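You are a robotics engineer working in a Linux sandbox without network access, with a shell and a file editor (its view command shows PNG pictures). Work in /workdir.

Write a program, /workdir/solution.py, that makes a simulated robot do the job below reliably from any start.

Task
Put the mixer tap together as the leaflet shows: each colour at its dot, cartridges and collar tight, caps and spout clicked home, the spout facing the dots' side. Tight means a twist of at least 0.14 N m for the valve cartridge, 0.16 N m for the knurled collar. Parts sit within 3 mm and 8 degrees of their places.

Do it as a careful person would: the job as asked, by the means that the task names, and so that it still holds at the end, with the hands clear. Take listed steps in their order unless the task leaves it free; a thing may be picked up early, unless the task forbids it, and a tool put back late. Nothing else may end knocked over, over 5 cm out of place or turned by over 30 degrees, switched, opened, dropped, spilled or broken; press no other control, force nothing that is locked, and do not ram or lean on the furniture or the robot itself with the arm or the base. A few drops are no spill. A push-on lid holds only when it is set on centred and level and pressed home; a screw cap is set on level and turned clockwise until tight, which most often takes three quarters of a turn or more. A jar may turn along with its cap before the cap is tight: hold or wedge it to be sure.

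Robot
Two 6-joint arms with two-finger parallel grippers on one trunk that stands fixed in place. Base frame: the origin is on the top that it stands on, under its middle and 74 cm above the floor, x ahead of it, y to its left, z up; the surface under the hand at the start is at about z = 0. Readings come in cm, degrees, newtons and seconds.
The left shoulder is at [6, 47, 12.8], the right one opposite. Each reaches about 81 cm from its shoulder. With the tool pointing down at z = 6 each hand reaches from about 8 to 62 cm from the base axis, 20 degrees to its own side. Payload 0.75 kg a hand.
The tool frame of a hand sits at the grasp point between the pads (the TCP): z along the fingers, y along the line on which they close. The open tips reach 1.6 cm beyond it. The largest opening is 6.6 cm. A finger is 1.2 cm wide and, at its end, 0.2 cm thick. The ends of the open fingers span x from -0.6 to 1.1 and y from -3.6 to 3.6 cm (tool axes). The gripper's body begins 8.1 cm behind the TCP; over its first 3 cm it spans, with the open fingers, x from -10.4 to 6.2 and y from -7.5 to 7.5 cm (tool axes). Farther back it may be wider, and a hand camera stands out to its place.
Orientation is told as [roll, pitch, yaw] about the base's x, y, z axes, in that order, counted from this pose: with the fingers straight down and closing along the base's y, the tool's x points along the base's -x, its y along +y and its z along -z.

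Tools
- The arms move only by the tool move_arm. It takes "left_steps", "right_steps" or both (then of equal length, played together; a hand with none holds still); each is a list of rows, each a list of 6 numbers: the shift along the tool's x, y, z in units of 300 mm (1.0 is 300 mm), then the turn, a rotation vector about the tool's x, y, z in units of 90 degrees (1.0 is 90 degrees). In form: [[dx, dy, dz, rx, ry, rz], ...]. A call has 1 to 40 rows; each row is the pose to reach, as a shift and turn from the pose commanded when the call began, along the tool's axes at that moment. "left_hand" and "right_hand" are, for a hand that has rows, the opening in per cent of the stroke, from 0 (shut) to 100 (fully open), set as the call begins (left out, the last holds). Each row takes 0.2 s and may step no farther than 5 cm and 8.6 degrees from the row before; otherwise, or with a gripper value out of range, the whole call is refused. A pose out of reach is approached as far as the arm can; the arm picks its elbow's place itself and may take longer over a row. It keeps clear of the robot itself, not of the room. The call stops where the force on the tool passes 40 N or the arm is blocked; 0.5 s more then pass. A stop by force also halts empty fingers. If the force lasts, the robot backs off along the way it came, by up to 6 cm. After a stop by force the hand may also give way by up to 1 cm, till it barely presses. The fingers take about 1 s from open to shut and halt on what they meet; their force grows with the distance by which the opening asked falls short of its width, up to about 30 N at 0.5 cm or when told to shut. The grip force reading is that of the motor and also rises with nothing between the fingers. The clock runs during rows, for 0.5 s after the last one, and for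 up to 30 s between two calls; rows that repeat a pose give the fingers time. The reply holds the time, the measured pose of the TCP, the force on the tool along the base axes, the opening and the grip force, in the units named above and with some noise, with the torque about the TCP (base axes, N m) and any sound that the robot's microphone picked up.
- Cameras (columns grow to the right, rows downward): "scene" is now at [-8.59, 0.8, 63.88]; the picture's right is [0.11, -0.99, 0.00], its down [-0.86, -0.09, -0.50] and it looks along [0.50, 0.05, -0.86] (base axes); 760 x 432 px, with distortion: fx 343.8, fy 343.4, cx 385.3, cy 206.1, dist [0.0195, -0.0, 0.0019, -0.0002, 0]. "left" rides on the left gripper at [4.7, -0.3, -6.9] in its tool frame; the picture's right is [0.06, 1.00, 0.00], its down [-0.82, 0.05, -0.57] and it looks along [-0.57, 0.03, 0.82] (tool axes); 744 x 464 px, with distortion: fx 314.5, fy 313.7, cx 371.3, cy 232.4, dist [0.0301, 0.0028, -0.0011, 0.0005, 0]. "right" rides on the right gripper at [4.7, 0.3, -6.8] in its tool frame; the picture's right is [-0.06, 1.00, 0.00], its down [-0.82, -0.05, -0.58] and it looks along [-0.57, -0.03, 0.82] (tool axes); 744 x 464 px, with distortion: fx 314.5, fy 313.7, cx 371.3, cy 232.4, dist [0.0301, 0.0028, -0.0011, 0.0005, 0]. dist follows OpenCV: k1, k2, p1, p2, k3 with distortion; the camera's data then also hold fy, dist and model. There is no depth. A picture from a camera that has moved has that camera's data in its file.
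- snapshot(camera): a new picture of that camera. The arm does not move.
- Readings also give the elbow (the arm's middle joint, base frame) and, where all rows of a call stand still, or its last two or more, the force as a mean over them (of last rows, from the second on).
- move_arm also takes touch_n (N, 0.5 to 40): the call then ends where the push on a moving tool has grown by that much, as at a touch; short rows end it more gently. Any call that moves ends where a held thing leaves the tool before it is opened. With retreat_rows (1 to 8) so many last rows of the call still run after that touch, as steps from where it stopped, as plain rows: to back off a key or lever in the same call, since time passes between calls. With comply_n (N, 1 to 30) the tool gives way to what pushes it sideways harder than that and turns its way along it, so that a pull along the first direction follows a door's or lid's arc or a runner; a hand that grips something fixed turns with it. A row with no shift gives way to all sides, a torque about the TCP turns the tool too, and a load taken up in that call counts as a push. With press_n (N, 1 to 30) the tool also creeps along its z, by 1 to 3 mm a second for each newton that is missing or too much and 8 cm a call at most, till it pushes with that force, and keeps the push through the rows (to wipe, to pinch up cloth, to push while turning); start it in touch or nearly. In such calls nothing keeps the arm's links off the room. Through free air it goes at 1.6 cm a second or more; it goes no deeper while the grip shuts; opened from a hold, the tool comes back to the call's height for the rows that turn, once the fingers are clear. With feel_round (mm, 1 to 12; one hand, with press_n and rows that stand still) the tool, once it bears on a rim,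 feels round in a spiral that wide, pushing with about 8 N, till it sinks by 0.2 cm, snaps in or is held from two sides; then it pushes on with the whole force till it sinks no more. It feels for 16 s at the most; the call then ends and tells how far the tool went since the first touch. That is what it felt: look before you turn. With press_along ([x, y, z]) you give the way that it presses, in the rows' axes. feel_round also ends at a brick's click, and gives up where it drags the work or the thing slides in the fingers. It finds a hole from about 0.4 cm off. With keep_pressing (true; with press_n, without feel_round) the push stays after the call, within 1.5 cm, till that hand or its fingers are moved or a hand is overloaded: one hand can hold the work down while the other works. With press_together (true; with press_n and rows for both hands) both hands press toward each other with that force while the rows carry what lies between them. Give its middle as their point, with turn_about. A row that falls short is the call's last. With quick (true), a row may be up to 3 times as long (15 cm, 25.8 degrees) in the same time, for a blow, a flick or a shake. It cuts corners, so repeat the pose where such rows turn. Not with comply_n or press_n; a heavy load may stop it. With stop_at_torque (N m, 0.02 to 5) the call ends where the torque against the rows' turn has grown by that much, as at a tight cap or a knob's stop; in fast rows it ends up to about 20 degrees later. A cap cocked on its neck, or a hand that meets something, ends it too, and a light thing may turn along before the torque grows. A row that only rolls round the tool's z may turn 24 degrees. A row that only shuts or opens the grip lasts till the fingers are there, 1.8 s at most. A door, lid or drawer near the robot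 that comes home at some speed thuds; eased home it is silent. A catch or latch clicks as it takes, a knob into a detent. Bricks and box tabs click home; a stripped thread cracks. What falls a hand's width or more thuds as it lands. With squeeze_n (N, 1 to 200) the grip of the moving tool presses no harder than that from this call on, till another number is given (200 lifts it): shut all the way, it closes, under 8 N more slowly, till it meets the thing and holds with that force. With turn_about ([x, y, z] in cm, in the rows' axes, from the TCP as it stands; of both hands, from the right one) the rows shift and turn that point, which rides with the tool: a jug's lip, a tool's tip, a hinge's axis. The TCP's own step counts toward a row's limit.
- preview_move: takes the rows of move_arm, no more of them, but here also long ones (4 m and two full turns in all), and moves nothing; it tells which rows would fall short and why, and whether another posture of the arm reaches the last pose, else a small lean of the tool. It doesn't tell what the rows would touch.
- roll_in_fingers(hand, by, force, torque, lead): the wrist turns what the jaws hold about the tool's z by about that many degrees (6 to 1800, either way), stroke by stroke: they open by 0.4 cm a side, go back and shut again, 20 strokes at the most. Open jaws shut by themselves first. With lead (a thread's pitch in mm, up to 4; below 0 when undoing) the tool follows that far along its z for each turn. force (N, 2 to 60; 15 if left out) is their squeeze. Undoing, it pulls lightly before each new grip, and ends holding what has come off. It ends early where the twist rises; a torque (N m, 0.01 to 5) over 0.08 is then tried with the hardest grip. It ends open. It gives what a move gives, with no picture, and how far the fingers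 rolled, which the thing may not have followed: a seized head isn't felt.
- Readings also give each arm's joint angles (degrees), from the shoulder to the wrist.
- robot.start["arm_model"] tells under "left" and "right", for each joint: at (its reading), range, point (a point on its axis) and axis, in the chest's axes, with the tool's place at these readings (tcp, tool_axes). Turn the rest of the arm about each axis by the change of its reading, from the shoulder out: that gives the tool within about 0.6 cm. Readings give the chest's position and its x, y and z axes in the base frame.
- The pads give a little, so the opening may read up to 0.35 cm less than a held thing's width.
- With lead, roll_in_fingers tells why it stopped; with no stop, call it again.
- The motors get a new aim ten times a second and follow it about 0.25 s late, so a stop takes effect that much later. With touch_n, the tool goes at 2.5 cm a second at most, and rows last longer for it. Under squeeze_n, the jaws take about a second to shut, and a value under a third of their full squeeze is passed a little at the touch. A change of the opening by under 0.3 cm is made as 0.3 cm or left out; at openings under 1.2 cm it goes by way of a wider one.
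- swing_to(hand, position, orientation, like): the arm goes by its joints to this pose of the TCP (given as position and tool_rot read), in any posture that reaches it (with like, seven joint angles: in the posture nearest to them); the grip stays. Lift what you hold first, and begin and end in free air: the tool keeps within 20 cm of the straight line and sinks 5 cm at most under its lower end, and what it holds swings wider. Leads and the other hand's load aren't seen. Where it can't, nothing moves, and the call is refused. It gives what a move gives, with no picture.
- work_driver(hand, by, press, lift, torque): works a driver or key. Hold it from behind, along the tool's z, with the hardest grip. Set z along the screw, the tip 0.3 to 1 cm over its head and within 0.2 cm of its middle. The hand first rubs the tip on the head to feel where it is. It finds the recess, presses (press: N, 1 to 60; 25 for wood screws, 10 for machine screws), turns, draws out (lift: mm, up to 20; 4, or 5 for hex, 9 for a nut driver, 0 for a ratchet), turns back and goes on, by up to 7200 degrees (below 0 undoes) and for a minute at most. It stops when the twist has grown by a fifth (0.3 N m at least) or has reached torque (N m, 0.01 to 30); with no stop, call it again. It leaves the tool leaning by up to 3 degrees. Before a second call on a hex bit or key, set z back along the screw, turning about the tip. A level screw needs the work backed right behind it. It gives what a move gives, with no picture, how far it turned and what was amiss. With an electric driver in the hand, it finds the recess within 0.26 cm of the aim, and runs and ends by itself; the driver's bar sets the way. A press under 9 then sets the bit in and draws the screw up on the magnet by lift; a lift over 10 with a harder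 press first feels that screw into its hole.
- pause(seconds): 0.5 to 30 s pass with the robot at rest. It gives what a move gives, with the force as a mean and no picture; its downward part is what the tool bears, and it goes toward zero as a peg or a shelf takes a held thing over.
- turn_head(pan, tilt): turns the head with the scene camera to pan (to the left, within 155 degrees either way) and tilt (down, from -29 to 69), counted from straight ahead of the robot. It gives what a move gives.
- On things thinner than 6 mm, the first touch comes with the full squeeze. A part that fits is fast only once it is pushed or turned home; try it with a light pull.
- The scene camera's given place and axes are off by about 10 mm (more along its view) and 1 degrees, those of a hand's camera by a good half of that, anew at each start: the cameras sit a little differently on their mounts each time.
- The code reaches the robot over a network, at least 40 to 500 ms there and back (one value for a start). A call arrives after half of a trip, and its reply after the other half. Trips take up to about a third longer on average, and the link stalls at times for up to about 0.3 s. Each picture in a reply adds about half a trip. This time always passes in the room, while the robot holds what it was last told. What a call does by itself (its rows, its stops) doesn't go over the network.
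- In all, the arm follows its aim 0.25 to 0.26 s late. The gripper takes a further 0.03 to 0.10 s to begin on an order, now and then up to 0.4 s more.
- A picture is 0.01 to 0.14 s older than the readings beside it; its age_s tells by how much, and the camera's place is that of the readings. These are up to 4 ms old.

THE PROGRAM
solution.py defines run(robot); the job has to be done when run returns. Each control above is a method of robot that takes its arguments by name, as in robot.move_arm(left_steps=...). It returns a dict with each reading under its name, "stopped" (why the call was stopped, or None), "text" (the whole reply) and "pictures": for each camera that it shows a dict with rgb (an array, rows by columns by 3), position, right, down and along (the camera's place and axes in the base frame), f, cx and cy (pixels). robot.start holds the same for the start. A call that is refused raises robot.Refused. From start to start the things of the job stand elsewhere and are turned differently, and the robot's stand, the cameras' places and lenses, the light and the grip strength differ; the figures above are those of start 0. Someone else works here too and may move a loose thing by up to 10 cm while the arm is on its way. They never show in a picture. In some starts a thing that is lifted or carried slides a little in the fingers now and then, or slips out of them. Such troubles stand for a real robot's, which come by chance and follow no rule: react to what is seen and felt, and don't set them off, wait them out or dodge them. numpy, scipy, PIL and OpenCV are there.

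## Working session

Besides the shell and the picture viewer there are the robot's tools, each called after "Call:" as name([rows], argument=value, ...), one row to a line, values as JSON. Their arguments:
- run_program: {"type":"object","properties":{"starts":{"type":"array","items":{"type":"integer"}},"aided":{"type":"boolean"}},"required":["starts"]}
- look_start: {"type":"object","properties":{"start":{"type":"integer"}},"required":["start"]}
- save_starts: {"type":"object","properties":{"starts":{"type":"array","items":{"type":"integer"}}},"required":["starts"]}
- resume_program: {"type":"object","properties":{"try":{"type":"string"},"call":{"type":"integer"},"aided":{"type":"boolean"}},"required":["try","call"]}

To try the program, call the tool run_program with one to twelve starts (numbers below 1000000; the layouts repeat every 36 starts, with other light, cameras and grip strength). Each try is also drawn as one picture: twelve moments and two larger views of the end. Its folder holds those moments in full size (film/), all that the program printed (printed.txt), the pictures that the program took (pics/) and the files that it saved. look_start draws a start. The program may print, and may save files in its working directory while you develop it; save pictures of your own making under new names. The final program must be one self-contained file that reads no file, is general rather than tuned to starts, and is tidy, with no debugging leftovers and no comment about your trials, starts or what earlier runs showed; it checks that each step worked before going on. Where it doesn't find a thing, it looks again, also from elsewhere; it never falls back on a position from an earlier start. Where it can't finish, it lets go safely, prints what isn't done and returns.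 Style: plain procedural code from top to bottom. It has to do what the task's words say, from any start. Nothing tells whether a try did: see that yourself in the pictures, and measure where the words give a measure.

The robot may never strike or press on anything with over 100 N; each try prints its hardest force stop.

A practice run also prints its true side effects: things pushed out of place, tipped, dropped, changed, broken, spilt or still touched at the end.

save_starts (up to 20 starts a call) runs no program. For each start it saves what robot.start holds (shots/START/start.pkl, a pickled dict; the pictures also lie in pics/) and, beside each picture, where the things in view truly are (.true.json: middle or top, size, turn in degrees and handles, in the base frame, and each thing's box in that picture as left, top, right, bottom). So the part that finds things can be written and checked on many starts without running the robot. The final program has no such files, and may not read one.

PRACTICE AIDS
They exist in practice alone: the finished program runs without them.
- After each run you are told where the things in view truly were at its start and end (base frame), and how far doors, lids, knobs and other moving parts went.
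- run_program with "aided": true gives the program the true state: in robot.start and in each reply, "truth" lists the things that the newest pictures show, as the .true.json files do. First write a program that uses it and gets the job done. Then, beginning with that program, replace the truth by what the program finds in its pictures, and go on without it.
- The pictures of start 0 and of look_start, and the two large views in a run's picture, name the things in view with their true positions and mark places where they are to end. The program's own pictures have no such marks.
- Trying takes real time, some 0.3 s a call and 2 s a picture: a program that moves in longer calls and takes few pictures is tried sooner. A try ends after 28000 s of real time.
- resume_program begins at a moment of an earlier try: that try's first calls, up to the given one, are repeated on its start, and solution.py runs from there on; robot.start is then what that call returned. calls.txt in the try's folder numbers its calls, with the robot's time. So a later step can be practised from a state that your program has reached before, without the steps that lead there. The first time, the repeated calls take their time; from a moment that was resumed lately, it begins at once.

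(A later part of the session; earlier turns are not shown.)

```bash
cd /workdir; cat src/f_job.py
```

```text
# ---------------------------------------------------------------- the job

PARKED = (24, 8, 22, 0, 0)
LOOKOUTS = [PARKED, (33, 20, 20, -30, 15), (44, 15, 23, 0, -5), (42, 40, 22, 10, -10), (44, 60, 21, -10, 0),
            (38, 68, 20, -40, -10), (38, 55, 20, -100, -10), (32, 30, 20, -120, 0), (30, 45, 21, -50, 25),
            (28, 40, 20, 50, -25), (36, 64, 20, 65, 10), (27, 62, 20, 150, 0), (36, 10, 20, 150, -10)]
WAYPOINTS = [(40, 55, 17, 0, 0), (36, 25, 19, 0, 0)]
WORKING_HEADING, HOVER, LIFT, ENTRY, RELAY_COST = 45, 5.0, 3.0, 1.4, 4.0

# For each part: the fingertips' height over its foot, its width there and the squeeze; then the heights of its foot
# as it passes each rim of what it goes onto, as it is let go, and at home.
PARTS = {name: dict(zip(('tip', 'width', 'squeeze', 'rims', 'release', 'home'), values)) for name, values in {
    'seat seal': (0.42, 1.8, 5, [6.4], 6.15, 4.4),
    'red cartridge': (1.35, 2.7, 20, [6.4], 5.75, 5.7), 'blue cartridge': (1.35, 2.7, 20, [6.4], 5.75, 5.7),
    'base ring': (0.27, 4.6, 10, [11.0, 7.6, 6.4], 4.6, 4.4), 'shroud': (2.0, 4.0, 12, [11.0, 8.0, 6.4], 5.4, 5.2),
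    'handle': (0.9, 2.2, 15, [11.0], 8.75, 8.6),
    'red cap': (0.3, 1.8, 25, [11.0], 10.45, 10.4), 'blue cap': (0.3, 1.8, 25, [11.0], 10.45, 10.4),
    'strainer': (0.42, 2.5, 8, [7.4], 7.15, 4.4), 'bush': (0.9, 2.5, 8, [7.4], 6.65, 5.2),
    'spout seal': (0.32, 2.5, 2.5, [7.4], 7.4, 6.6), 'collar': (0.6, 4.4, 15, [7.4], 6.75, 6.7),
    'spout': (5.3, 1.8, 30, [7.8], 5.6, 5.4)}.items()}
SLIPS = np.stack(np.meshgrid(np.arange(-10, 11), [0], np.arange(-10, 11), indexing='ij'), -1)[:, 0] / 10
PECKS = np.concatenate([radius * turn(2, np.arange(count) * 360 / count)[..., 0] for radius, count in ((0, 1), (0.16, 6), (0.32, 9))])
LEAFLET = [('seat seal', 'red'), ('seat seal', 'blue'), ('red cartridge', 'red'), ('blue cartridge', 'blue'),
           ('base ring', 'red'), ('base ring', 'blue'), ('shroud', 'red'), ('shroud', 'blue'),
           ('handle', 'red'), ('handle', 'blue'), ('red cap', 'red'), ('blue cap', 'blue'),
           ('strainer', 'middle'), ('bush', 'middle'), ('spout seal', 'middle'), ('collar', 'middle'), ('spout', 'middle')]


def begin(robot):
    for hand in SIDE:
        mount = np.linalg.inv(read_tool(hand, robot.start)) @ stated_pose(robot.start['pictures'][hand])
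        ARM[hand] = {'base': np.eye(4), 'offset': np.zeros(6), 'tips': frame(p=[0.38, 0, 1.6]), 'heard': '',
                     'stated mount': mount, 'mount': mount, 'load': None}
        take_readings(hand, robot.start)
        anchor(robot, hand)
        follow(robot, hand, sweep(ARM[hand]['q'], aloft(hand, *PARKED)))


def survey(robot):
    """Pictures of the whole table by both hands, from above everything that stands on it."""
    views = []
    for hand in SIDE:
        for lookout in LOOKOUTS:
            follow(robot, hand, sweep(ARM[hand]['q'], aloft(hand, *lookout)))
            views.append(look(robot, hand))
        follow(robot, hand, sweep(ARM[hand]['q'], aloft(hand, *PARKED)))
    return views


def travel(robot, hand, goal):
    """Go through free air to the joint angles, with the other arm parked."""
    for other in SIDE:
        if other != hand and np.abs(ARM[other]['q'] - aloft(other, *PARKED)).max() > 3:
            go(robot, other, aloft(other, *PARKED))
    return go(robot, hand, goal)


def go(robot, hand, goal):
    arm, load = ARM[hand], ARM[hand]['load']
    if arm['adrift']:
        anchor(robot, hand)
    points = carry(load['held'], skin(SHAPES[load['name']], 0.8)) if load else np.zeros((0, 3))
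    corners, tightness = route(hand, goal, arm['width'], obstacles(load), points)
    note('  route', hand, len(corners), '%.1f' % tightness, np.array([tips(hand, q)[2, 3] for q in corners]))  # DEBUG
    for corner in corners:
        if np.abs(corner - arm['q']).max() > 0.8 and not follow(robot, hand, sweep(arm['q'], corner)):
            return False
    return True


def measure_seats(robot):
    """Where each arm finds each boss that it can work on, seen from close by and turned as it will work there."""
    WORLD['seats'] = {}
    for hand in SIDE:
        for boss, y in sorted(WORLD['bosses'].items(), key=lambda item: SIDE[hand] * item[1]):
            seat, heading = WORLD['tap'] @ frame(p=[0, y, 0]), heading_of(WORLD['tap']) + SIDE[hand] * WORKING_HEADING
            frames = tip_frame(seat[:3, 3] + [[0, 0, 11.5], [0, 0, 9]], heading) @ frame(p=[[0, 0, 0], [0, 0, 0]])
            frames[0] = frames[0] @ frame(p=[0, 3.5 * SIDE[hand], 0])
            if np.isfinite(strain(hand, np.r_[frames, shifted(frames[1:], 2.5 * UP)]).max()):
                views = []
                for T in frames:
                    travel(robot, hand, joints_for(hand, T))
                    views.append(look(robot, hand))
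                    log('seat', views[-1], boss=boss)  # DEBUG
                pose, score = fit(SHAPES[boss + ' boss'], seat, views, sliding(0.9) + [[0, 0, 0.5, 0, 0, 0]], 0.12, rounds=4)
                note('seat', hand, boss, (pose - seat)[:3, 3], '%.2f' % score)  # DEBUG
                if score > 0.15:
                    WORLD['seats'][hand, boss] = pose


def locate(thing, view, reach):
    """Measure a thing on the table from close by. Returns whether it is still there."""
    name, upright = thing['name'], thing['pose'][2, 2] > 0.7
    shape = SHAPES[name]
    turns = 8 * reach * (name in ('handle', 'spout') or not upright)
    spans = np.array(sliding(reach, turns), float)
    if name == 'spout':
        spans[:2, :3] = np.cross(view['T'][:3, 2], UP) * reach, 0.3 * UP
    pose, score = fit(shape, thing['pose'], [view], spans, 0.12, rounds=3)
    note('  locate', (pose - thing['pose'])[:3, 3], '%.2f' % score)  # DEBUG
    log('locate', view, name=name, pose=pose)  # DEBUG
    thing['lost'] = score < (0.3 if thing.get('sought') else 0.5) * TYPICAL_LIKENESS[name]
    if not thing['lost']:
        thing['pose'] = pose
    return not thing['lost']


def likeness_in_hand(robot, hand):
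    """How well a new picture shows the load at each shift along the pads."""
    load, view = ARM[hand]['load'], look(robot, hand)
    scores = likeness(SHAPES[load['name']], tips(hand) @ shifted(load['gripped'], SLIPS.reshape(-1, 3)), [view], (), 0.15)
    log('held', view, name=load['name'], pose=tips(hand) @ load['gripped'])  # DEBUG
    return np.maximum(scores / max(scores.max(), 0.25) - 0.3, 0).reshape(SLIPS.shape[:2])


def check_load(robot, hand):
    """Measure how far the load has slid in the fingers, by how it looks now and how it looked when it was gripped."""
    load = ARM[hand]['load']
    match = cv2.filter2D(likeness_in_hand(robot, hand), -1, load['first look'], borderType=cv2.BORDER_CONSTANT)
    slip = SLIPS.reshape(-1, 3)[((match + 0.3) * np.exp(-np.abs(SLIPS) @ [0.3, 0, 0.1])).argmax()]
    note('  in hand', slip, '%.2f' % (match.max() / (1e-9 + (load['first look'] ** 2).sum())), 'w', ARM[hand]['width'])  # DEBUG
    load['held'] = shifted(load['gripped'], slip)


def sight_spigot(robot, hand, seat):
    """Measure the spout's spigot and the collar in one picture. Returns the seat under the collar, if both are seen."""
    load, view, home = ARM[hand]['load'], look(robot, hand), PARTS['collar']['home'] - 0.5
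    pose, score = fit(SHAPES['spigot'], tips(hand) @ load['held'], [view], sliding(0.7) + [[0, 0, 0.4, 0, 0, 0]], 0.12, rounds=4)
    note('  spigot', (pose - tips(hand) @ load['held'])[:3, 3], '%.2f' % score, 'w', ARM[hand]['width'])  # DEBUG
    log('held', view, name='spout', pose=pose)  # DEBUG
    load['held'] = np.linalg.inv(tips(hand)) @ pose
    collar, also = fit(SHAPES['collar'], shifted(seat, home * UP), [view], sliding(0.6), 0.08, moved(SHAPES['spout'] + SHAPES['spigot'], pose))
    note('  collar', (collar - seat)[:2, 3], '%.2f' % also)  # DEBUG
    return shifted(collar, -home * UP) if min(score, also) > 0.12 else None


def grasp(robot, thing, move):
    """Go to the thing and close the fingers on it. Returns whether they hold it."""
    hand, grip, squeeze = move['hand'], move['grip'], PARTS[thing['name']]['squeeze']
    thing['pose'] = thing['pose'] @ move['turn']
    jaws(robot, hand, grip['opening'])
    if not travel(robot, hand, joints_for(hand, backed(thing['pose'] @ grip['T'], HOVER))):
        return False
    for reach, back in ((1.5, 2.2), (0.4, 0.7)):
        if not locate(thing, look(robot, hand), reach):
            return False
        if not settle(robot, hand, backed(thing['pose'] @ grip['T'], back), 0.1 * back + 0.03):
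            return False
    if not lower(robot, hand, thing['pose'] @ grip['T']):
        return False
    note('  at', (np.linalg.inv(thing['pose'] @ grip['T']) @ tips(hand))[:3, 3])  # DEBUG
    jaws(robot, hand, 0, squeeze)
    note('  shut', ARM[hand]['width'])  # DEBUG
    if not -0.5 - 0.9 * (thing['name'] == 'spout seal') < ARM[hand]['width'] - grip['width'] < 0.3:
        return False
    held = np.linalg.inv(tips(hand)) @ thing['pose']
    held[1, 3] -= (held @ grip['T'])[1, 3]
    thing.update(held=held, gripped=held, width=ARM[hand]['width'], failed=[], sought=False)
    ARM[hand]['load'] = thing
    thing['first look'] = likeness_in_hand(robot, hand)
    return True


def let_go(robot, hand, back):
    """Open the fingers a little and draw back along them."""
    load, ARM[hand]['load'] = ARM[hand]['load'], None
    relax(robot, hand)
    jaws(robot, hand, max(ARM[hand]['width'], PARTS[load['name']]['width'] if load else 0) + 0.9)
    slide(robot, hand, backed(tips(hand), back))


def set_down(robot, hand, place):
    load = ARM[hand]['load']
    if travel(robot, hand, joints_for(hand, shifted(place, LIFT * UP) @ np.linalg.inv(load['held']))):
        check_load(robot, hand)
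        if settle(robot, hand, shifted(place, (0.7 + 2.3 * (load['name'] == 'spout')) * UP) @ np.linalg.inv(load['held']), 0.12):
            lower(robot, hand, place @ np.linalg.inv(load['held']))
    if ARM[hand]['load']:
        load['pose'] = place
    let_go(robot, hand, HOVER)


def press_home(robot, hand):
    """Push straight down, step by step, till it clicks."""
    arm, start = ARM[hand], tips(hand)
    arm['heard'] = ''
    for depth in np.arange(0.5, 4.2, 0.4):
        q = joints_for(hand, shifted(start, -depth * UP))
        drive(robot, hand, [q + leads(hand, q)[0]] * 2)
        note('  press', '%.1f' % depth, (tips(hand) - start)[:3, 3], arm['force'], arm['torque'], arm['heard'])  # DEBUG
        if 'snap' in arm['heard'] or arm['force'][2] > 30:
            break
    relax(robot, hand)
    return 'snap' in arm['heard']


def insert(robot, hand, boss, angle):
    """Bring the thing in the hand down onto its boss, feeling for the way past each rim, and let it go there."""
    load = ARM[hand]['load']
    part, seat = PARTS[load['name']], WORLD['seats'].get((hand, boss), WORLD['tap']) @ yawed(angle)

    def at(height, offset=0):
        return shifted(seat, height * UP + offset) @ np.linalg.inv(load['held'])
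    if not travel(robot, hand, joints_for(hand, at(part['rims'][0] + ENTRY))):
        return False
    if load['name'] == 'spout':
        seat = sight_spigot(robot, hand, seat)
        if seat is None:
            return False
    else:
        check_load(robot, hand)
    for rim in part['rims']:
        depth = max(rim - 0.55, part['release'])
        for offset in PECKS:
            if not settle(robot, hand, at(rim + 0.35, offset), 0.05):
                return False
            above = (tips(hand) - at(rim + 0.35, offset))[:3, 3]  # DEBUG
            passed = lower(robot, hand, at(depth, offset))
            note('  down %.2f' % depth, offset[:2], above, (tips(hand) - at(depth, offset))[:3, 3], ARM[hand]['force'])  # DEBUG
            if passed:
                break
        else:
            return False
        seat = shifted(seat, (tips(hand) - at(depth))[:3, 3] * [1, 1, 0])
    if depth > part['release']:
        lower(robot, hand, at(part['release']))
        note('  down', (tips(hand) - at(part['release']))[:3, 3], ARM[hand]['force'])  # DEBUG
    if not ARM[hand]['load']:
        return False
    let_go(robot, hand, max(part['rims'][0] + ENTRY - part['release'], 3))
    load['pose'] = shifted(seat, part['home'] * UP)
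    log('placed', look(robot, hand), name=load['name'], pose=load['pose'], boss=boss)  # DEBUG
    note('  placed', truth_of(robot, hand, load, False))  # DEBUG
    return True


def click_cap(robot, hand, cap):
    """Press a cap home with the tips of the shut fingers."""
    top = frame(tips(hand)[:3, :3], cap['pose'][:3, 3] + 1.2 * UP)
    top = tip_frame(top[:3, 3], heading_of(top) + 180)
    jaws(robot, hand, 0, 10)
    clicked = settle(robot, hand, backed(top, 0.5), 0.08) and slide(robot, hand, top, 0.3) and press_home(robot, hand)
    slide(robot, hand, backed(top, 2.5))
    log('pressed', look(robot, hand), name=cap['name'], pose=cap['pose'])  # DEBUG
    note('  placed', truth_of(robot, hand, cap, False))  # DEBUG
    return clicked or 'snap' in ARM[hand]['heard']


def tighten(robot, hand, thing, boss):
    """Screw a thing down by quarter turns of the wrist, till the twist shows in two grips running that it is tight."""
    arm, seat, part = ARM[hand], WORLD['seats'][hand, boss], PARTS[thing['name']]
    heading = heading_of(seat) + SIDE[hand] * 90 + 45
    hold = tip_frame(seat[:3, 3] + 6.9 * UP, heading) @ frame(p=arm['tips'][:3, 3] * [1, 1, 0])
    roll, turned, tight = np.eye(6)[5] * SIDE[hand], 0, 0
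    jaws(robot, hand, part['width'] + 0.9)
    travel(robot, hand, joints_for(hand, backed(hold, 3.5)))
    settle(robot, hand, backed(hold, 2), 0.1)
    twists = []  # DEBUG
    while turned < 1800 and tight < 2:
        settle(robot, hand, hold, 0.15)
        jaws(robot, hand, 0, 19 if thing['name'] == 'collar' else 25)
        twists.append('w%.2f z%.2f' % (arm['width'], tips(hand)[2, 3] - hold[2, 3]))  # DEBUG
        start, step = arm['command'], 90 if turned < 900 else 15 if tight else 30
        for angle in range(step, 91, step):
            drive(robot, hand, [start + angle * roll] * 2)
            turned, twist = turned + step, arm['torque'][2]
            twists.append('%.2f' % twist)  # DEBUG
            if twist >= 0.25:
                break
        tight = (tight + 1) * (twist >= 0.25)
        drive(robot, hand, [arm['command'] - 15 * max(twist - 0.05, 0) * roll])
        jaws(robot, hand, part['width'] + 0.8)
        drive(robot, hand, [start])
    slide(robot, hand, backed(tips(hand), 4.5))
    thing['pose'] = shifted(thing['pose'], -0.5 * UP)
    note('  screwed', turned, ' '.join(twists))  # DEBUG
    log('screwed', look(robot, hand), name=thing['name'], pose=thing['pose'], boss=boss)  # DEBUG
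    note('  placed', truth_of(robot, hand, thing, False))  # DEBUG
    return tight == 2


def finish_spout(robot, spout):
    """Turn the spout toward the dots, in as many grips as that takes, and then click it home."""
    clicked = False
    for _ in range(7):
        angle = wrap(heading_of(WORLD['tap']) + 180 - heading_of(spout['pose']))
        if clicked and abs(angle) < 4:
            return True
        move = plan_swivel(spout, angle)
        if move is None:
            return False
        hand = move['hand']
        note('swivel', hand, '%.0f of %.0f' % (move['angle'], angle), 'cost %.1f' % move['cost'], describe(spout['pose'] @ move['grip']['T']))  # DEBUG
        if grasp(robot, spout, move):
            ARM[hand]['load'] = None
            last = move['angle'] == angle
            angle = wrap(heading_of(WORLD['tap']) + 180 - heading_of(spout['pose'])) if last else move['angle']
            frames = shifted(spout['pose'], 0.1 * UP) @ yawed(np.linspace(0, angle, int(abs(angle) / 2.5) + 2)) @ np.linalg.inv(spout['pose']) @ tips(hand)
            follow(robot, hand, joints_for(hand, frames))
            note('  turned', (tips(hand) - frames[-1])[:3, 3], ARM[hand]['force'])  # DEBUG
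            clicked = last and press_home(robot, hand)
            spout['pose'] = spout['pose'] @ yawed(angle)
        elif spout['lost']:
            return False
        let_go(robot, hand, HOVER)
        locate(spout, look(robot, hand), 0.8)
        note('  placed', truth_of(robot, hand, spout, False))  # DEBUG
    return False


def search(robot, thing):
    """Look for a thing that is no longer where it was, first round that place, then everywhere."""
    others = [other for other in WORLD['things'] if other is not thing]
    spot, views = thing['pose'][:3, 3] * [1, 1, 0], []

    def off_sight(choice):
        camera = flange(choice[0], choice[1]) @ ARM[choice[0]]['mount']
        sight = spot - camera[:3, 3]
        return length(sight) * (3 - 2 * sight @ camera[:3, 2] / length(sight))
    choices = sorted([(hand, aloft(hand, *lookout)) for hand in SIDE for lookout in LOOKOUTS], key=off_sight)
    for group, radius in ((choices[:5], 14), (choices[5:], 200)):
        for hand, q in sorted(group, key=lambda choice: (choice[0], choice[1][5])):
            travel(robot, hand, q)
            views.append(look(robot, hand))
            log('search', views[-1], name=thing['name'], pose=thing['pose'])  # DEBUG
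        found = find_things(views, [thing['name']], others, length(TABLE - spot) < radius)
        if found:
            note('  found again', (found[0]['pose'] - thing['pose'])[:3, 3])  # DEBUG
            thing.update(pose=found[0]['pose'], lost=False, sought=True)
            return True
    return False


def install(robot, name, boss):
    """Fetch a part, by way of other places on the table if need be, and fit it. Returns whether that worked."""
    loose = [thing for thing in WORLD['things'] if thing['name'] == name and not thing.get('fitted')]
    if not loose:
        return False
    thing = max(loose, key=lambda thing: (np.linalg.inv(WORLD['tap']) @ thing['pose'])[1, 3] * WORLD['bosses'][boss])
    for _ in range(8):
        if thing.get('lost') and not search(robot, thing):
            return False
        move = plan(thing, boss)
        if move is None:
            return False
        hand = move['hand']
        note(name, boss, hand, thing['pose'][:2, 3], 'cost %.1f' % move['cost'], describe(thing['pose'] @ move['turn'] @ move['grip']['T']), '' if move['place'] is None else ('relay', move['place'][:3, 3]))  # DEBUG
        if not grasp(robot, thing, move):
            note('  FAILED', tips(hand)[:3, 3], truth_of(robot, hand, thing))  # DEBUG
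            if not thing.get('lost'):
                thing['failed'] = thing.get('failed', []) + [(hand, thing['pose'] @ move['grip']['T'])]
                let_go(robot, hand, 3)
            continue
        lifted = slide(robot, hand, shifted(tips(hand), (LIFT + (name == 'spout')) * UP))
        if lifted and move['place'] is None and insert(robot, hand, boss, move['angle']):
            thing['fitted'] = True
            if name == 'spout':
                return finish_spout(robot, thing)
            if 'cap' in name:
                return click_cap(robot, hand, thing) or True
            return tighten(robot, hand, thing, boss) if 'cartridge' in name or name == 'collar' else True
        if ARM[hand]['load']:
            set_down(robot, hand, thing['pose'] if move['place'] is None else move['place'])
    return False


def run(robot):
    begin(robot)
    views = survey(robot)
    calibrate(views)
    find_tap(views)
    find_rack(views)
    WORLD['things'] = find_things(views, [name for name, _ in LEAFLET])
    del views
    furnish()
    measure_seats(robot)
    checkpoint(robot, 0)  # DEBUG
    work(robot, 0)  # DEBUG


def work(robot, first):
    for step, (name, boss) in list(enumerate(LEAFLET))[first:]:
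        if not install(robot, name, boss):
            print('Not done, from this step on:', name, 'at the', boss, 'boss')
            checkpoint(robot, 99)  # DEBUG
            break
        checkpoint(robot, step + 1)  # DEBUG
    for hand in SIDE:
        go(robot, hand, aloft(hand, *PARKED))
```

```bash
cd /workdir; cat src/e_move.py src/e_plan.py; cat exp/dbg.py; cat build.sh
```

```text
# ---------------------------------------------------------------- moving

def read_tool(hand, reply):
    R = Rotation.from_euler('xyz', reply[hand + '_tool_rot'], degrees=True).as_matrix() @ DOWN
    return frame(R, reply[hand + '_position'])


def take_readings(hand, reply):
    arm = ARM[hand]
    arm['q'] = inverse(hand, read_tool(hand, reply))
    arm['width'] = reply[hand + '_gripper_width']
    arm['force'], arm['torque'] = np.array(reply[hand + '_ft_force']), np.array(reply[hand + '_wrist_torque'])
    arm['heard'] += ''.join(line for line in reply['text'].splitlines() if line.startswith('heard'))


def send(robot, hand, steps, **options):
    """One call of move_arm. Returns whether it ran to its end."""
    reply = robot.move_arm(**{hand + '_steps': steps}, **options)
    take_readings(hand, reply)
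    load = ARM[hand]['load']
    if load and ('left the tool' in reply['text'] or ARM[hand]['width'] < 0.3 * load['width']):
        note('  DROPPED', load['name'], (tips(hand) @ load['held'])[:3, 3], ARM[hand]['width'], DEBUG['calls'])  # DEBUG
        load['pose'] = shifted(load['pose'], (tips(hand) @ load['held'] - load['pose'])[:3, 3] * [1, 1, 0])
        load['lost'], ARM[hand]['load'] = True, None
    if reply['stopped'] or 'out of reach' in reply['text']:
        note('STOP', hand, [l for l in reply['text'].splitlines() if not l.startswith(('left_', 'right_', 'time', 'chest', 'head'))])  # DEBUG
        ARM[hand].update(command=ARM[hand]['q'].copy(), adrift=True)
        return False
    return ARM[hand]['load'] is load


def drive(robot, hand, aims):
    """Send the motors through these joint angles, in rows of a size that the robot takes."""
    commands = [ARM[hand]['command']]
    for aim in aims:
        old, new = forward(hand, np.array([commands[-1], aim]))[0]
        rows = int(max(length(new[:3, 3] - old[:3, 3]) / 4.2, length(rotvec(new @ np.linalg.inv(old))) / 7.6)) + 1
        commands += list(np.linspace(commands[-1], aim, rows + 1)[1:])
    poses = forward(hand, np.array(commands))[0]
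    for first in range(0, len(poses) - 1, 40):
        steps = np.linalg.inv(poses[first]) @ poses[first + 1:first + 41]
        if not send(robot, hand, np.c_[steps[:, :3, 3] / 30, rotvec(steps) / 90].tolist()):
            return False
    ARM[hand]['command'] = commands[-1]
    return True


def leads(hand, q):
    """How far each motor's aim has to lead its joint: by the sag under the weight, and either way by the friction."""
    upper, fore, roll, wrist = np.sin(np.radians([q[1] + ELBOW_BEND, q[1] + q[2], q[3], q[4]]))
    weight = 1.27 if ARM[hand]['load'] and ARM[hand]['load']['name'] == 'spout' else 1
    return (weight * np.array([0, -0.82 * upper - 0.62 * fore, -0.5 * fore, 0.5 * fore * roll * wrist, 0, 0]),
            np.array([0.18, 0.42 + 0.68 * abs(upper), 0.43, 0.12, 0.19, 0.16]))


def follow(robot, hand, path):
    """Bring the joints through these angles, and leave them at ease, so that they don't creep on."""
    at, way, aims = ARM[hand]['q'].copy(), np.zeros(6), []
    for q in path:
        moves = np.abs(q - at) > 0.09
        way, at = np.where(moves, np.sign(q - at), way), np.where(moves, q, at)
        sag, friction = leads(hand, at)
        aims.append(at + sag + way * friction)
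    q0 = ARM[hand]['q']  # DEBUG
    done = drive(robot, hand, aims + [aims[-1]] * 2 + [at + sag])
    DEBUG.setdefault('moves', []).append((hand, q0, at, way, ARM[hand]['q'], len(path), ARM[hand]['load'] and ARM[hand]['load']['name'], DEBUG['calls']))  # DEBUG
    return done


def anchor(robot, hand):
    """Rows count from the commanded pose, which can't be read; a swing to where the hand is makes it known."""
    arm = ARM[hand]
    arm['command'], arm['adrift'] = arm['q'] + leads(hand, arm['q'])[0], False
    T = forward(hand, arm['command'])[0]
    orientation = Rotation.from_matrix(T[:3, :3] @ DOWN).as_euler('xyz', degrees=True)
    take_readings(hand, robot.swing_to(hand=hand, position=T[:3, 3].tolist(), orientation=orientation.tolist(),
                                       like=np.insert(arm['command'], 2, 0).tolist()))


def straight(hand, start, goal, step):
    """Joint angles along the straight way between two fingertip frames."""
    move = np.r_[goal[:3, 3] - start[:3, 3], rotvec(goal @ np.linalg.inv(start))]
    share = np.linspace(0, 1, int(max(length(move[:3]) / step, length(move[3:]) / 6)) + 2)[1:, None]
    R = Rotation.from_rotvec(share * move[3:], degrees=True).as_matrix() @ start[:3, :3]
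    return joints_for(hand, frame(R, start[:3, 3] + share * move[:3]))


def sweep(start, goal, step=6.0):
    return np.linspace(start, goal, int(np.abs(goal - start).max() / step) + 2)[1:]


def slide(robot, hand, goal, step=0.6):
    """Move straight. The elbow and the wrist are finer than the shoulder, so they take over its smallest moves."""
    path = straight(hand, tips(hand), goal, step)
    ways = tips(hand, path[-1] + 0.01 * np.eye(6))[:, :3, 3] - tips(hand, path[-1])[:3, 3]
    for joint in (0, 1):
        spared = path[:, joint] - ARM[hand]['q'][joint]
        if np.abs(spared).max() < 0.27:
            path[:, joint] -= spared
            path[:, 2:5] += np.outer(spared, np.linalg.lstsq(ways[2:5].T, ways[joint], rcond=0.1)[0])
    return follow(robot, hand, path)


def settle(robot, hand, goal, within):
    """Move straight, and again if need be, till the fingertips are that close to the goal as seen from above."""
    for _ in range(5):
        if not slide(robot, hand, goal, 0.5):
            return False
        if length((tips(hand) - goal)[:2, 3]) < within:
            break
    return True


def lower(robot, hand, goal):
    """Move down gently. Returns whether nothing held the hand up."""
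    return slide(robot, hand, goal, 0.3) and (tips(hand) - goal)[2, 3] < 0.28


def relax(robot, hand):
    drive(robot, hand, [ARM[hand]['q'] + leads(hand, ARM[hand]['q'])[0]])


def jaws(robot, hand, width, squeeze=200):
    return send(robot, hand, [[0] * 6], squeeze_n=squeeze, **{hand + '_hand': 100 * min(width / FULL_OPENING, 1)})


def aloft(hand, reach, bearing, height, heading, pitch):
    """Joint angles for a pose that is told from the shoulder, alike for both arms."""
    place = shoulder(hand) * [1, 1, 0] + reach * turn(2, SIDE[hand] * bearing)[:, 0] + height * UP
    return joints_for(hand, tip_frame(place, SIDE[hand] * (bearing + heading), pitch))


# ---------------------------------------------------------------- keeping clear of things

def block(low, high, spacing):
    """Points over the faces of a box."""
    axes = [np.linspace(a, b, int((b - a) / spacing) + 2) for a, b in zip(low, high)]
    points = np.stack(np.meshgrid(*axes), -1).reshape(-1, 3)
    return points[((points == low) | (points == high)).any(1)]


def skin(shape, spacing):
    """Points over the sides and ends of a shape's solids."""
    points = []
    for s in shape:
        radius = s['radii'][0]
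        box = block((-radius, -radius, 0), (radius, radius, s['height']), spacing)
        box[:, :2] *= (np.abs(box[:, :2]).max(1) / np.maximum(length(box[:, :2]), 1e-6))[:, None]
        points.append(carry(s['T'], box))
    return np.concatenate(points)


def furnish():
    """Note what stands still, and the bounds beyond which walls may begin."""
    (leaflet, half), tap = WORLD['leaflet'], WORLD['tap']
    robot_body = [solid(0, 1, 5.5), solid(1, 60, 6.2)]
    for hand in SIDE:
        base = [solid(0, 1.5, 11), solid(1.5, 13, 9.8), solid(13, 20, 6.5)]
        robot_body += moved(base, frame(p=shoulder(hand) * [1, 1, 0]))
    stands = [carry(thing['pose'], block((-2.7, -2.7, 0), (2.7, 2.7, 2.6), 0.5))
              for thing in WORLD['things'] if thing['name'] == 'spout']
    WORLD['fixtures'] = np.concatenate(stands + [
        carry(tap, block(*BOARD, 0.5)), carry(tap, block((-2.9, -10.6, 2.4), (2.9, 10.6, 4.4), 0.5)),
        carry(tap, block((-1.5, -14.2, 0), (1.5, 14.2, 0.7), 0.5)), carry(tap, skin(SHAPES['bosses'], 0.4)),
        carry(WORLD['rack'], block(*RACK, 0.5)), carry(leaflet, block((-half, 0, -0.3), (half, 32, 0), 0.8)),
        skin(robot_body, 1.2)])
    places = np.array([thing['pose'][:3, 3] for thing in WORLD['things']])
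    WORLD['bounds'] = [max(places[:, 0].max() + 6, leaflet[0, 3] + 18), max(places[:, 1].max() + 9, 57),
                       max(9 - places[:, 1].min(), 62)]


def obstacles(without=None):
    return cKDTree(np.concatenate([WORLD['fixtures']] + [
        carry(thing['pose'], skin(SHAPES[thing['name']], 0.4)) for thing in WORLD['things'] if thing is not without]))


def finger_points(opening):
    """Points on both fingers in the fingertips' frame, each with the distance that counts as a touch."""
    return np.array([[x, side * (opening / 2 + y), -d, 0.15 + 0.08 * d] for d in np.r_[0:3:0.5, 3:9:1.0]
                     for x in np.linspace(-0.5 - 0.37 * d, 0.5 + 0.2 * d, 3) for y in (0, 0.2 + 0.45 * d) for side in (-1, 1)])


HAND_BODY = np.concatenate([block(low, high, 2.6) for low, high in [
    ((-2.9, -7.7, -12.1), (2.1, 7.7, -8.9)), ((3.8, -2.2, -11.1), (5.8, 2.2, -8.9)),
    ((-11.4, -2.5, -16.1), (-3, 2.5, -11.1)), ((-4.2, -3.8, -21), (3.4, 3.8, -13.5))]])


def distance_to_room(points, room, most):
    ahead, left, right = WORLD['bounds']
    return np.min([room.query(points, distance_upper_bound=most)[0], ahead - points[..., 0],
                   left - points[..., 1], right + points[..., 1]], 0)


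def gaps(hand, q, opening, room, load=np.zeros((0, 3))):
    """The room that is left round the arm, the hand and the points of its load, for each set of joint angles."""
    T, fingers = tips(hand, q), finger_points(opening)
    body, elbow = carry(T, HAND_BODY), forward(hand, q)[1]
    forearm = np.linspace(elbow, T[..., :3, 3] - 21.6 * T[..., :3, 2], 5, axis=-2)
    return np.concatenate([distance_to_room(carry(T, fingers[:, :3]), room, 3) - fingers[:, 3],
                           np.minimum(distance_to_room(body, room, 3.5), body[..., 2] + 0.5) - 1.1,
                           distance_to_room(carry(T, load), room, 2.5) - 0.2,
                           distance_to_room(forearm, room, 7) - 4.5], -1).min(-1).clip(None, 2)


def strain(hand, frames):
    """How awkward it is for an arm to bring its fingertips to these frames; infinite where it can't."""
    q, lean = joints_for(hand, frames), np.degrees(np.arccos(np.clip(-frames[..., 2, 2], -1, 1)))
    spare = np.minimum(q - JOINT_LOW, JOINT_HIGH - q) / [6, 10, 15, 30, 15, 40]
    cost = (np.maximum(1 - spare, 0) ** 2).sum(-1) + (lean / 45) ** 2 + (q[..., 3] / 120) ** 2 + (q[..., 5] / 200) ** 2
    return np.where(in_range(q) & (lean < 57) & (np.abs(frames[..., 2, 1]) < 0.09), cost, np.inf)


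def backed(T, cm):
    return T @ frame(p=[0, 0, -cm])


def visit_cost(hand, frames, opening, room, extra=0.0, most=24, limit=np.inf):
    """The cost of coming to each frame, along the tool's axis or from above. Only the cheapest few are checked and count."""
    stages = np.array([frames, backed(frames, 2), backed(frames, HOVER), shifted(frames, LIFT * UP)])
    rough, cost = strain(hand, stages).max(0) + extra, np.full(len(frames), np.inf)
    best = [k for k in np.argsort(rough)[:most] if rough[k] < limit]
    if best:
        gap = gaps(hand, joints_for(hand, stages[:, best]), opening, room).min(0)
        cost[best] = rough[best] + np.where(gap > 0.1, 5 * np.maximum(1 - gap / 1.3, 0) ** 2, np.inf)
    return cost


def raised(hand, q, height):
    """The joint angles with the fingertips at least that high, and drawn in as far as that needs."""
    T = tips(hand, q)
    inward = (shoulder(hand) - T[:3, 3]) * [1, 1, 0]
    shifts = max(height - T[2, 3], 0) * UP + np.arange(0, 20, 2)[:, None] * inward / length(inward)
    choices = joints_for(hand, shifted(T, shifts))
    return choices[in_range(choices, 0.5).argmax()] if in_range(choices, 0.5).any() and T[2, 3] < height else q


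def route(hand, goal, opening, room, load):
    """The lowest way to the joint angles that keeps well clear of everything: its corners, and how tight it is."""
    start, routes = ARM[hand]['q'], []
    vias = [[raised(hand, start, height), raised(hand, goal, height)] for height in (0, 6, 9, 12, 15, 19, 23)]
    vias += [[via[0], aloft(hand, *middle), via[1]] for via in vias[2::2] for middle in WAYPOINTS]
    for via in vias:
        corners = [start] + via + [goal]
        q = np.concatenate([sweep(a, b, 1.5) for a, b in zip(corners, corners[1:])])
        T, gap = tips(hand, q), gaps(hand, q, opening, room, load)
        gap = np.minimum(gap, carry(T, np.r_[load, [[0, 0, 0]]])[..., 2].min(-1))
        ends = np.minimum(length(T[:, :3, 3] - T[0, :3, 3]) / 5 + gap[0], length(T[:, :3, 3] - T[-1, :3, 3]) / 5 + gap[-1])
        routes.append((np.max(np.minimum(ends - 0.3, 1.9) - gap), corners[1:]))
        if routes[-1][0] <= 0:
            break
    return min(routes, key=lambda r: r[0])[::-1]


# ---------------------------------------------------------------- choosing grips and ways

def grips(name):
    """The ways to hold a thing: the fingertips in the thing's frame, and whether it can be fitted from that grip."""
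    part, found = PARTS[name], []

    def add(point, heading, pitch, width, direct, cost=0.0, bite=0.3):
        found.append({'T': backed(tip_frame(point, heading, pitch), -bite), 'heading': heading, 'width': width,
                      'opening': min(width + 1.4, FULL_OPENING), 'direct': direct, 'cost': cost})
    if name == 'spout':
        for heading in range(-105, 106, 15):
            for pitch in (-35, -45, -55):
                add(4.7 * UP, heading, pitch, part['width'], False, bite=0.7)
                if abs(heading) >= 75:
                    add(part['tip'] * UP, heading, pitch, part['width'], True, (abs(heading) != 90) * 0.7, bite=1.4)
        return found
    for pitch in range(-140, 141, 5) if 'cartridge' in name else range(-55, 46, 5):
        rise = 0.3 + 0.3 * abs(np.sin(np.radians(pitch)))
        if name == 'handle' and abs(pitch) > 15:
            add((0.6 + rise) * UP, 0, pitch, 5.5, False, 1.0)
        elif pitch % 10 == 0 or abs(pitch) > 30:
            add((part['tip'] + rise) * UP, 45 * (name == 'handle'), pitch, part['width'], abs(pitch) <= 10, abs(pitch) / 40 * (abs(pitch) <= 10))
    return found


def symmetries(name):
    return yawed({'handle': range(0, 360, 90), 'spout': [0]}.get(name, range(0, 360, 15)))


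def fitting(hand, boss, name, grip, room):
    """The cost of fitting a thing from this grip, and the thing's turn about its boss as it goes on."""
    part = PARTS[name]
    if name == 'spout':
        turns = np.arange(0, 360, 10)
        frames = shifted(WORLD['tap'] @ yawed(turns), part['release'] * UP) @ grip['T']
        cost = visit_cost(hand, frames, grip['opening'], room, np.abs(turns - 180) / 90)
        return cost.min(), turns[cost.argmin()]
    if (hand, boss) not in WORLD['seats']:
        return np.inf, 0
    angle = SIDE[hand] * WORKING_HEADING - grip['heading']
    heights = np.outer([part['release'], part['rims'][0] + ENTRY], UP)
    return strain(hand, shifted(WORLD['seats'][hand, boss] @ yawed(angle), heights) @ grip['T']).max(), angle


def resting_places(name, boss, room):
    """Free places on the table, each with the cost of getting the thing on from there to its boss: first upright ones;
    then, for a cartridge that can't be stood up from where it lies, ones from which it can."""
    spots = TABLE[::8, ::8][open_table()[::8, ::8]]
    free = room.query(spots + UP)[0] - max(length(skin(SHAPES[name], 1)[:, :2]))
    keep = (free > 1.8) & (spots[:, 0] > 8) & (spots[:, 0] < 50) & (np.abs(spots[:, 1]) < 42)
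    spots, crowding = spots[keep], 3 * np.maximum(1 - free[keep] / 5, 0) ** 2
    onward = np.full(len(spots), np.inf)
    for hand in [hand for hand in SIDE if (hand, boss) in WORLD['seats']]:
        frames = tip_frame(spots + (PARTS[name]['tip'] + HOVER) * UP, SIDE[hand] * WORKING_HEADING)
        onward = np.minimum(onward, np.maximum(strain(hand, frames), strain(hand, shifted(frames, -HOVER * UP))) * 2)
    ready, turns = np.isfinite(onward), symmetries(name)
    onward[~ready] = 8 + 0.2 * cKDTree(spots[ready]).query(spots[~ready])[0]
    yield (frame(p=spots)[:, None] @ turns).reshape(-1, 4, 4), np.repeat(onward + crowding, len(turns))
    if 'cartridge' in name:
        lying = (frame(p=spots[crowding < 0.5])[:, None] @ resting_poses(name)[:-1:2]).reshape(-1, 4, 4)
        righting = np.min([visit_cost(hand, lying @ tip_frame(1.7 * UP, 180, 40), 4.5, room, most=200) for hand in SIDE], 0)
        yield (lying[:, None] @ yawed([0, 180])).reshape(-1, 4, 4), np.repeat(righting + 8, 2)


def plan(thing, boss):
    """The best next move for a thing: a hand, a grip, the turn of the thing within its symmetry, and either nothing more,
    to fit it at once, or a place on the table from where it can be taken better."""
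    name, room, moves, picks = thing['name'], obstacles(thing), [], []
    turns = symmetries(name)
    for direct in (True, False):
        for hand in SIDE:
            for grip in [grip for grip in grips(name) if grip['direct'] == direct]:
                frames = thing['pose'] @ turns @ grip['T']
                cost = visit_cost(hand, frames, grip['opening'], room, grip['cost'] + setbacks(thing, hand, frames))
                move = {'cost': cost.min(), 'hand': hand, 'grip': grip, 'turn': turns[cost.argmin()], 'place': None}
                picks += [move] * int(np.isfinite(move['cost']))
                if direct and np.isfinite(move['cost']):
                    cost, angle = fitting(hand, boss, name, grip, room)
                    moves += [dict(move, cost=move['cost'] + cost, angle=angle)] * int(np.isfinite(cost))
        if name == 'spout' or min([move['cost'] for move in moves], default=np.inf) < RELAY_COST:
            return min(moves, key=lambda move: move['cost'], default=None)
    for places, onward in resting_places(name, boss, room):
        for move in sorted(picks, key=lambda move: move['cost']):
            allowed = min([move['cost'] for move in moves], default=np.inf) - RELAY_COST - move['cost']
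            worth = onward < allowed
            if worth.any():
                cost = visit_cost(move['hand'], places[worth] @ move['grip']['T'], move['grip']['opening'], room, onward[worth], 60, allowed)
                moves += [dict(move, cost=RELAY_COST + move['cost'] + cost.min(), place=places[worth][cost.argmin()])] * int(cost.min() < allowed)
        if moves:
            return min(moves, key=lambda move: move['cost'])
    return None


def plan_swivel(spout, angle):
    """The hand and the grip that can turn the fitted spout farthest toward that angle, and by how much."""
    room, angles, choices = obstacles(spout), np.linspace(0, angle, int(abs(angle) / 10) + 2), []
    for hand in SIDE:
        for grip in [grip for grip in grips('spout') if not grip['direct']]:
            cost = np.maximum.accumulate(visit_cost(hand, spout['pose'] @ yawed(angles) @ grip['T'], grip['opening'], room))
            cost += np.abs(angle - angles) / 10 + 3 * (angles != angle) + setbacks(spout, hand, spout['pose'] @ grip['T'][None])
            choices.append({'cost': cost.min(), 'hand': hand, 'grip': grip, 'turn': np.eye(4), 'angle': angles[cost.argmin()]})
    return min([move for move in choices if np.isfinite(move['cost'])], key=lambda move: move['cost'], default=None)


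def setbacks(thing, hand, frames):
    """An extra cost for grips like those that failed on this thing where it lies."""
    cost = np.zeros(len(frames))
    for other, T in thing.get('failed', []):
        cost += 6 * (other == hand) * np.exp(-(length(rotvec(frames @ np.linalg.inv(T))) / 20) ** 2)
    return cost


import pickle, time, os  # DEBUG
np.set_printoptions(precision=2, suppress=True, linewidth=220)
DEBUG = {'calls': 0, 'truth': [], 'shots': 0}
def note(*a):
    with open('notes.txt', 'a') as f: print(*a, file=f)
def log(tag, view, **more):
    with open('log.pkl', 'ab') as f:
        pickle.dump(dict(tag=tag, view=dict({k: x for k, x in view.items() if k not in ('edges', 'colours', 'clear')}, rgb=cv2.imencode('.jpg', view['rgb'], [1, 97, cv2.IMWRITE_JPEG_SAMPLING_FACTOR, cv2.IMWRITE_JPEG_SAMPLING_FACTOR_444])[1]),
                         tips=tips(view['hand'], view['q']), truth=DEBUG['truth'], calls=DEBUG['calls'], **more), f)
def describe(T):
    return 'head %.0f pitch %.0f' % (np.degrees(np.arctan2(-T[0, 1], T[1, 1])), np.degrees(np.arctan2(T[2, 0], -T[2, 2])))
def truth_of(robot, hand, thing, fresh=True):
    if not DEBUG['aided']: return ''
    if fresh and DEBUG.get('fresh'): look(robot, hand)
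    elif fresh: return ''
    key = thing['name'].split()[-1]; c = tips(hand)[:2, 3]
    T = [t for t in DEBUG['truth'] if t['name'].split()[-1] == key and ('seat' in t['name']) == ('seat' in thing['name'])]
    if not T: return 'unseen'
    t = min(T, key=lambda t: length(np.array(t['centre'][:2]) - c))
    return '%s tilt %s yaw %s' % (t['centre'], t['tilt'], t['yaw'])
def checkpoint(robot, step):
    with open('state%d.pkl' % step, 'wb') as f:
        pickle.dump(dict(arm={h: {k: x for k, x in ARM[h].items() if k != 'finger misfit'} for h in ARM}, world=WORLD, calls=DEBUG['calls']), f)
    pickle.dump(DEBUG.get('moves'), open('moves.pkl', 'wb'))
    note('== step', step, 'calls', DEBUG['calls'], 'cpu %.0f' % time.process_time())
class Spy:
    def __init__(s, robot): s.r, s.start, s.Refused = robot, robot.start, robot.Refused
    def __getattr__(s, n):
        def call(**k):
            r = getattr(s.r, n)(**k); DEBUG['calls'] += 1
            if n == 'snapshot': DEBUG['truth'] = r.get('truth', [])
            h = [l for l in r['text'].splitlines() if l.startswith('heard')]
            if h: note('  ', h, 'call', DEBUG['calls'])
            return r
        return call
plain_run = run
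def run(robot):
    DEBUG['aided'] = 'truth' in robot.start
    plain_run(Spy(robot))
cd /workdir; cat src/[a-y]_*.py exp/dbg.py $1 > solution.py; python3 -m py_compile solution.py
```

Call:
run_program(starts=[0,15,3,6], aided=true)

```text
start 0: the program ran to its end; ended at 2411 s after 1181 calls; force stops 0; side effects: none; picture: runs/038_start0/film.png
truly, at the start (base frame, cm): seat seal middle [18.2, 21.3, 0.4], turned 157.0 degrees; base ring middle [32.9, 22.3, 0.4], turned 90.0 degrees; valve shroud middle [44.1, -3.7, 1.7], turned -103.0 degrees; cross handle middle [23.8, 29.4, 0.8], turned 92.0 degrees; seat seal middle [26.8, -14.3, 0.4], turned -156.0 degrees; base ring middle [16.7, -35.6, 0.4], turned -61.0 degrees; valve shroud middle [13.2, -2.5, 1.7], turned 75.0 degrees; cross handle middle [11.0, -12.7, 0.8], turned 168.0 degrees; flow strainer middle [13.9, 18.3, 0.4], turned -99.0 degrees; spout bush middle [48.9, -38.7, 0.7], turned -160.0 degrees; spout seal middle [29.9, 47.1, 0.4], turned -31.0 degrees; valve cartridge middle [44.5, 16.8, 1.4], turned 87.0 degrees; index cap middle [34.5, -28.8, 0.6], turned -41.0 degrees; valve cartridge middle [52.7, 33.7, 1.4], turned -101.0 degrees; index cap middle [24.6, 4.2, 0.6], turned -70.0 degrees; knurled collar middle [31.9, 33.9, 0.9], turned -108.0 degrees
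truly, at the end (base frame, cm): base ring middle [34.4, 10.5, 4.8], turned 90.0 degrees; valve shroud middle [34.5, -4.5, 6.9], turned -102.0 degrees; cross handle middle [34.4, 10.5, 9.4], turned 91.0 degrees; base ring middle [34.4, -4.5, 4.8], turned -61.0 degrees; valve shroud middle [34.4, 10.6, 6.9], turned 30.0 degrees; cross handle middle [34.5, -4.5, 9.4], turned 180.0 degrees; flow strainer middle [34.5, 3.1, 4.8], turned -11.0 degrees; spout bush middle [34.6, 3.0, 5.9], turned -87.0 degrees; spout seal middle [34.5, 2.9, 7.0], turned -78.0 degrees; index cap middle [34.5, 10.5, 10.9], turned 92.0 degrees; index cap middle [34.5, -4.5, 10.9], turned 174.0 degrees; knurled collar middle [34.5, 3.0, 7.1], turned 179.0 degrees; tap spout middle [49.6, -22.7, 2.7], turned 155.0 degrees
Not done, from this step on: spout at the middle boss

start 15: the program ran to its end; ended at 1816 s after 1002 calls; force stops 1, the hardest at 40 N; side effects: none; picture: runs/038_start15/film.png
truly, at the start (base frame, cm): seat seal middle [31.4, 32.5, 0.4], turned -173.0 degrees; base ring middle [45.2, 4.9, 0.4], turned -2.0 degrees; valve shroud middle [22.5, 47.7, 1.7], turned -82.0 degrees; cross handle middle [52.9, 42.8, 0.8], turned -1.0 degrees; seat seal middle [26.9, -13.6, 0.4], turned 121.0 degrees; base ring middle [23.9, 1.8, 0.4], turned 42.0 degrees; valve shroud middle [14.1, 2.3, 1.7], turned -150.0 degrees; cross handle middle [16.4, -34.5, 0.8], turned 34.0 degrees; flow strainer middle [21.5, 32.0, 0.4], turned -24.0 degrees; spout bush middle [50.0, -28.5, 0.7], turned -136.0 degrees; spout seal middle [25.8, 26.3, 0.4], turned -73.0 degrees; valve cartridge middle [39.5, 23.6, 2.9], turned -92.0 degrees; index cap middle [33.3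, -19.7, 0.6], turned -4.0 degrees; valve cartridge middle [49.8, 24.8, 1.4], turned 107.0 degrees; index cap middle [7.8, 9.8, 0.6], turned 135.0 degrees; knurled collar middle [40.4, 31.3, 0.9], turned -73.0 degrees
truly, at the end (base frame, cm): base ring middle [34.5, 10.6, 4.8], turned -1.0 degrees; valve shroud middle [34.4, 10.5, 6.9], turned -112.0 degrees; cross handle middle [34.5, 10.6, 9.4], turned 0.0 degrees; base ring middle [34.5, -4.4, 4.8], turned 71.0 degrees; valve shroud middle [34.5, -4.5, 6.9], turned -90.0 degrees; cross handle middle [34.4, -4.5, 9.4], turned 1.0 degrees; spout bush middle [34.6, 3.0, 5.9], turned -180.0 degrees; spout seal middle [34.5, 3.0, 7.0], turned -70.0 degrees; index cap middle [34.5, 10.5, 10.9], turned -1.0 degrees; index cap middle [34.5, -4.5, 10.9], turned -164.0 degrees; knurled collar middle [34.5, 3.0, 7.1], turned -177.0 degrees; tap spout middle [38.3, 4.1, 4.4], turned 169.0 degrees
Not done, from this step on: spout at the middle boss

start 3: the program ran to its end; ended at 1960 s after 1059 calls; force stops 0; side effects: none; picture: runs/038_start3/film.png
truly, at the start (base frame, cm): seat seal middle [17.6, 12.7, 0.4], turned -127.0 degrees; base ring middle [8.1, 30.8, 0.4], turned 179.0 degrees; valve shroud middle [54.3, 33.6, 1.7], turned 74.0 degrees; cross handle middle [22.3, 20.5, 0.8], turned 82.0 degrees; seat seal middle [15.8, 19.2, 0.4], turned -2.0 degrees; base ring middle [21.2, -30.9, 0.4], turned 109.0 degrees; valve shroud middle [1.4, -25.5, 1.7], turned 16.0 degrees; cross handle middle [35.9, -14.6, 0.8], turned 136.0 degrees; flow strainer middle [43.8, -9.3, 0.4], turned -63.0 degrees; spout bush middle [37.4, -27.0, 0.7], turned 8.0 degrees; spout seal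 middle [26.6, 33.4, 0.4], turned 107.0 degrees; valve cartridge middle [48.5, 21.5, 1.4], turned -65.0 degrees; index cap middle [18.2, -18.0, 0.6], turned -5.0 degrees; valve cartridge middle [39.3, 40.9, 1.4], turned 72.0 degrees; index cap middle [43.9, 15.8, 0.6], turned -150.0 degrees; knurled collar middle [31.1, 27.1, 0.9], turned -69.0 degrees
truly, at the end (base frame, cm): base ring middle [34.4, 10.6, 4.8], turned 180.0 degrees; valve shroud middle [34.5, 10.6, 6.9], turned 44.0 degrees; cross handle middle [34.5, 10.6, 9.4], turned 90.0 degrees; base ring middle [34.6, -4.4, 4.8], turned 114.0 degrees; valve shroud middle [34.5, -4.6, 6.9], turned -85.0 degrees; cross handle middle [34.5, -4.5, 9.4], turned -90.0 degrees; spout bush middle [34.5, 3.1, 5.9], turned -31.0 degrees; spout seal middle [34.4, 3.0, 7.0], turned 89.0 degrees; index cap middle [34.5, 10.5, 10.9], turned -26.0 degrees; index cap middle [34.5, -4.5, 10.9], turned 160.0 degrees; knurled collar middle [34.5, 3.0, 7.1], turned -125.0 degrees; tap spout middle [22.8, -18.5, 1.2], turned 75.0 degrees
Not done, from this step on: spout at the middle boss

start 6: the program ran to its end; ended at 1859 s after 1061 calls; force stops 1, the hardest at 40 N; side effects: none; picture: runs/038_start6/film.png
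truly, at the start (base frame, cm): seat seal middle [14.9, 4.5, 0.4], turned -93.0 degrees; base ring middle [21.8, 41.6, 0.4], turned -54.0 degrees; valve shroud middle [51.1, 42.6, 1.7], turned -102.0 degrees; cross handle middle [36.7, 47.2, 0.8], turned -89.0 degrees; seat seal middle [11.2, -8.2, 0.4], turned -156.0 degrees; base ring middle [54.4, -29.6, 0.4], turned -170.0 degrees; valve shroud middle [46.7, -8.0, 1.7], turned -141.0 degrees; cross handle middle [10.3, -29.6, 0.8], turned -75.0 degrees; flow strainer middle [23.5, 19.9, 0.4], turned -87.0 degrees; spout bush middle [44.2, 15.8, 0.7], turned 31.0 degrees; spout seal middle [20.4, 26.1, 0.4], turned -137.0 degrees; valve cartridge middle [36.9, 24.1, 1.4], turned 22.0 degrees; index cap middle [26.9, -17.8, 0.6], turned -58.0 degrees; valve cartridge middle [50.0, 34.0, 1.4], turned 49.0 degrees; index cap middle [29.3, 30.0, 0.6], turned -9.0 degrees; knurled collar middle [37.7, 36.3, 0.9], turned -76.0 degrees
truly, at the end (base frame, cm): base ring middle [34.5, 10.6, 4.8], turned -87.0 degrees; valve shroud middle [34.5, 10.5, 6.9], turned -149.0 degrees; cross handle middle [34.4, 10.5, 9.4], turned -90.0 degrees; base ring middle [34.5, -4.5, 4.8], turned -64.0 degrees; valve shroud middle [34.5, -4.6, 6.9], turned -156.0 degrees; cross handle middle [34.5, -4.5, 9.4], turned -90.0 degrees; flow strainer middle [34.5, 3.0, 4.8], turned -33.0 degrees; spout bush middle [34.5, 2.9, 5.9], turned -45.0 degrees; spout seal middle [34.5, 3.1, 7.0], turned -149.0 degrees; index cap middle [34.5, 10.5, 10.9], turned 1.0 degrees; index cap middle [34.5, -4.5, 10.9], turned -69.0 degrees; knurled collar middle [34.5, 3.0, 7.1], turned -106.0 degrees; tap spout middle [48.2, -21.7, 2.6], turned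 130.0 degrees
Not done, from this step on: spout at the middle boss
```

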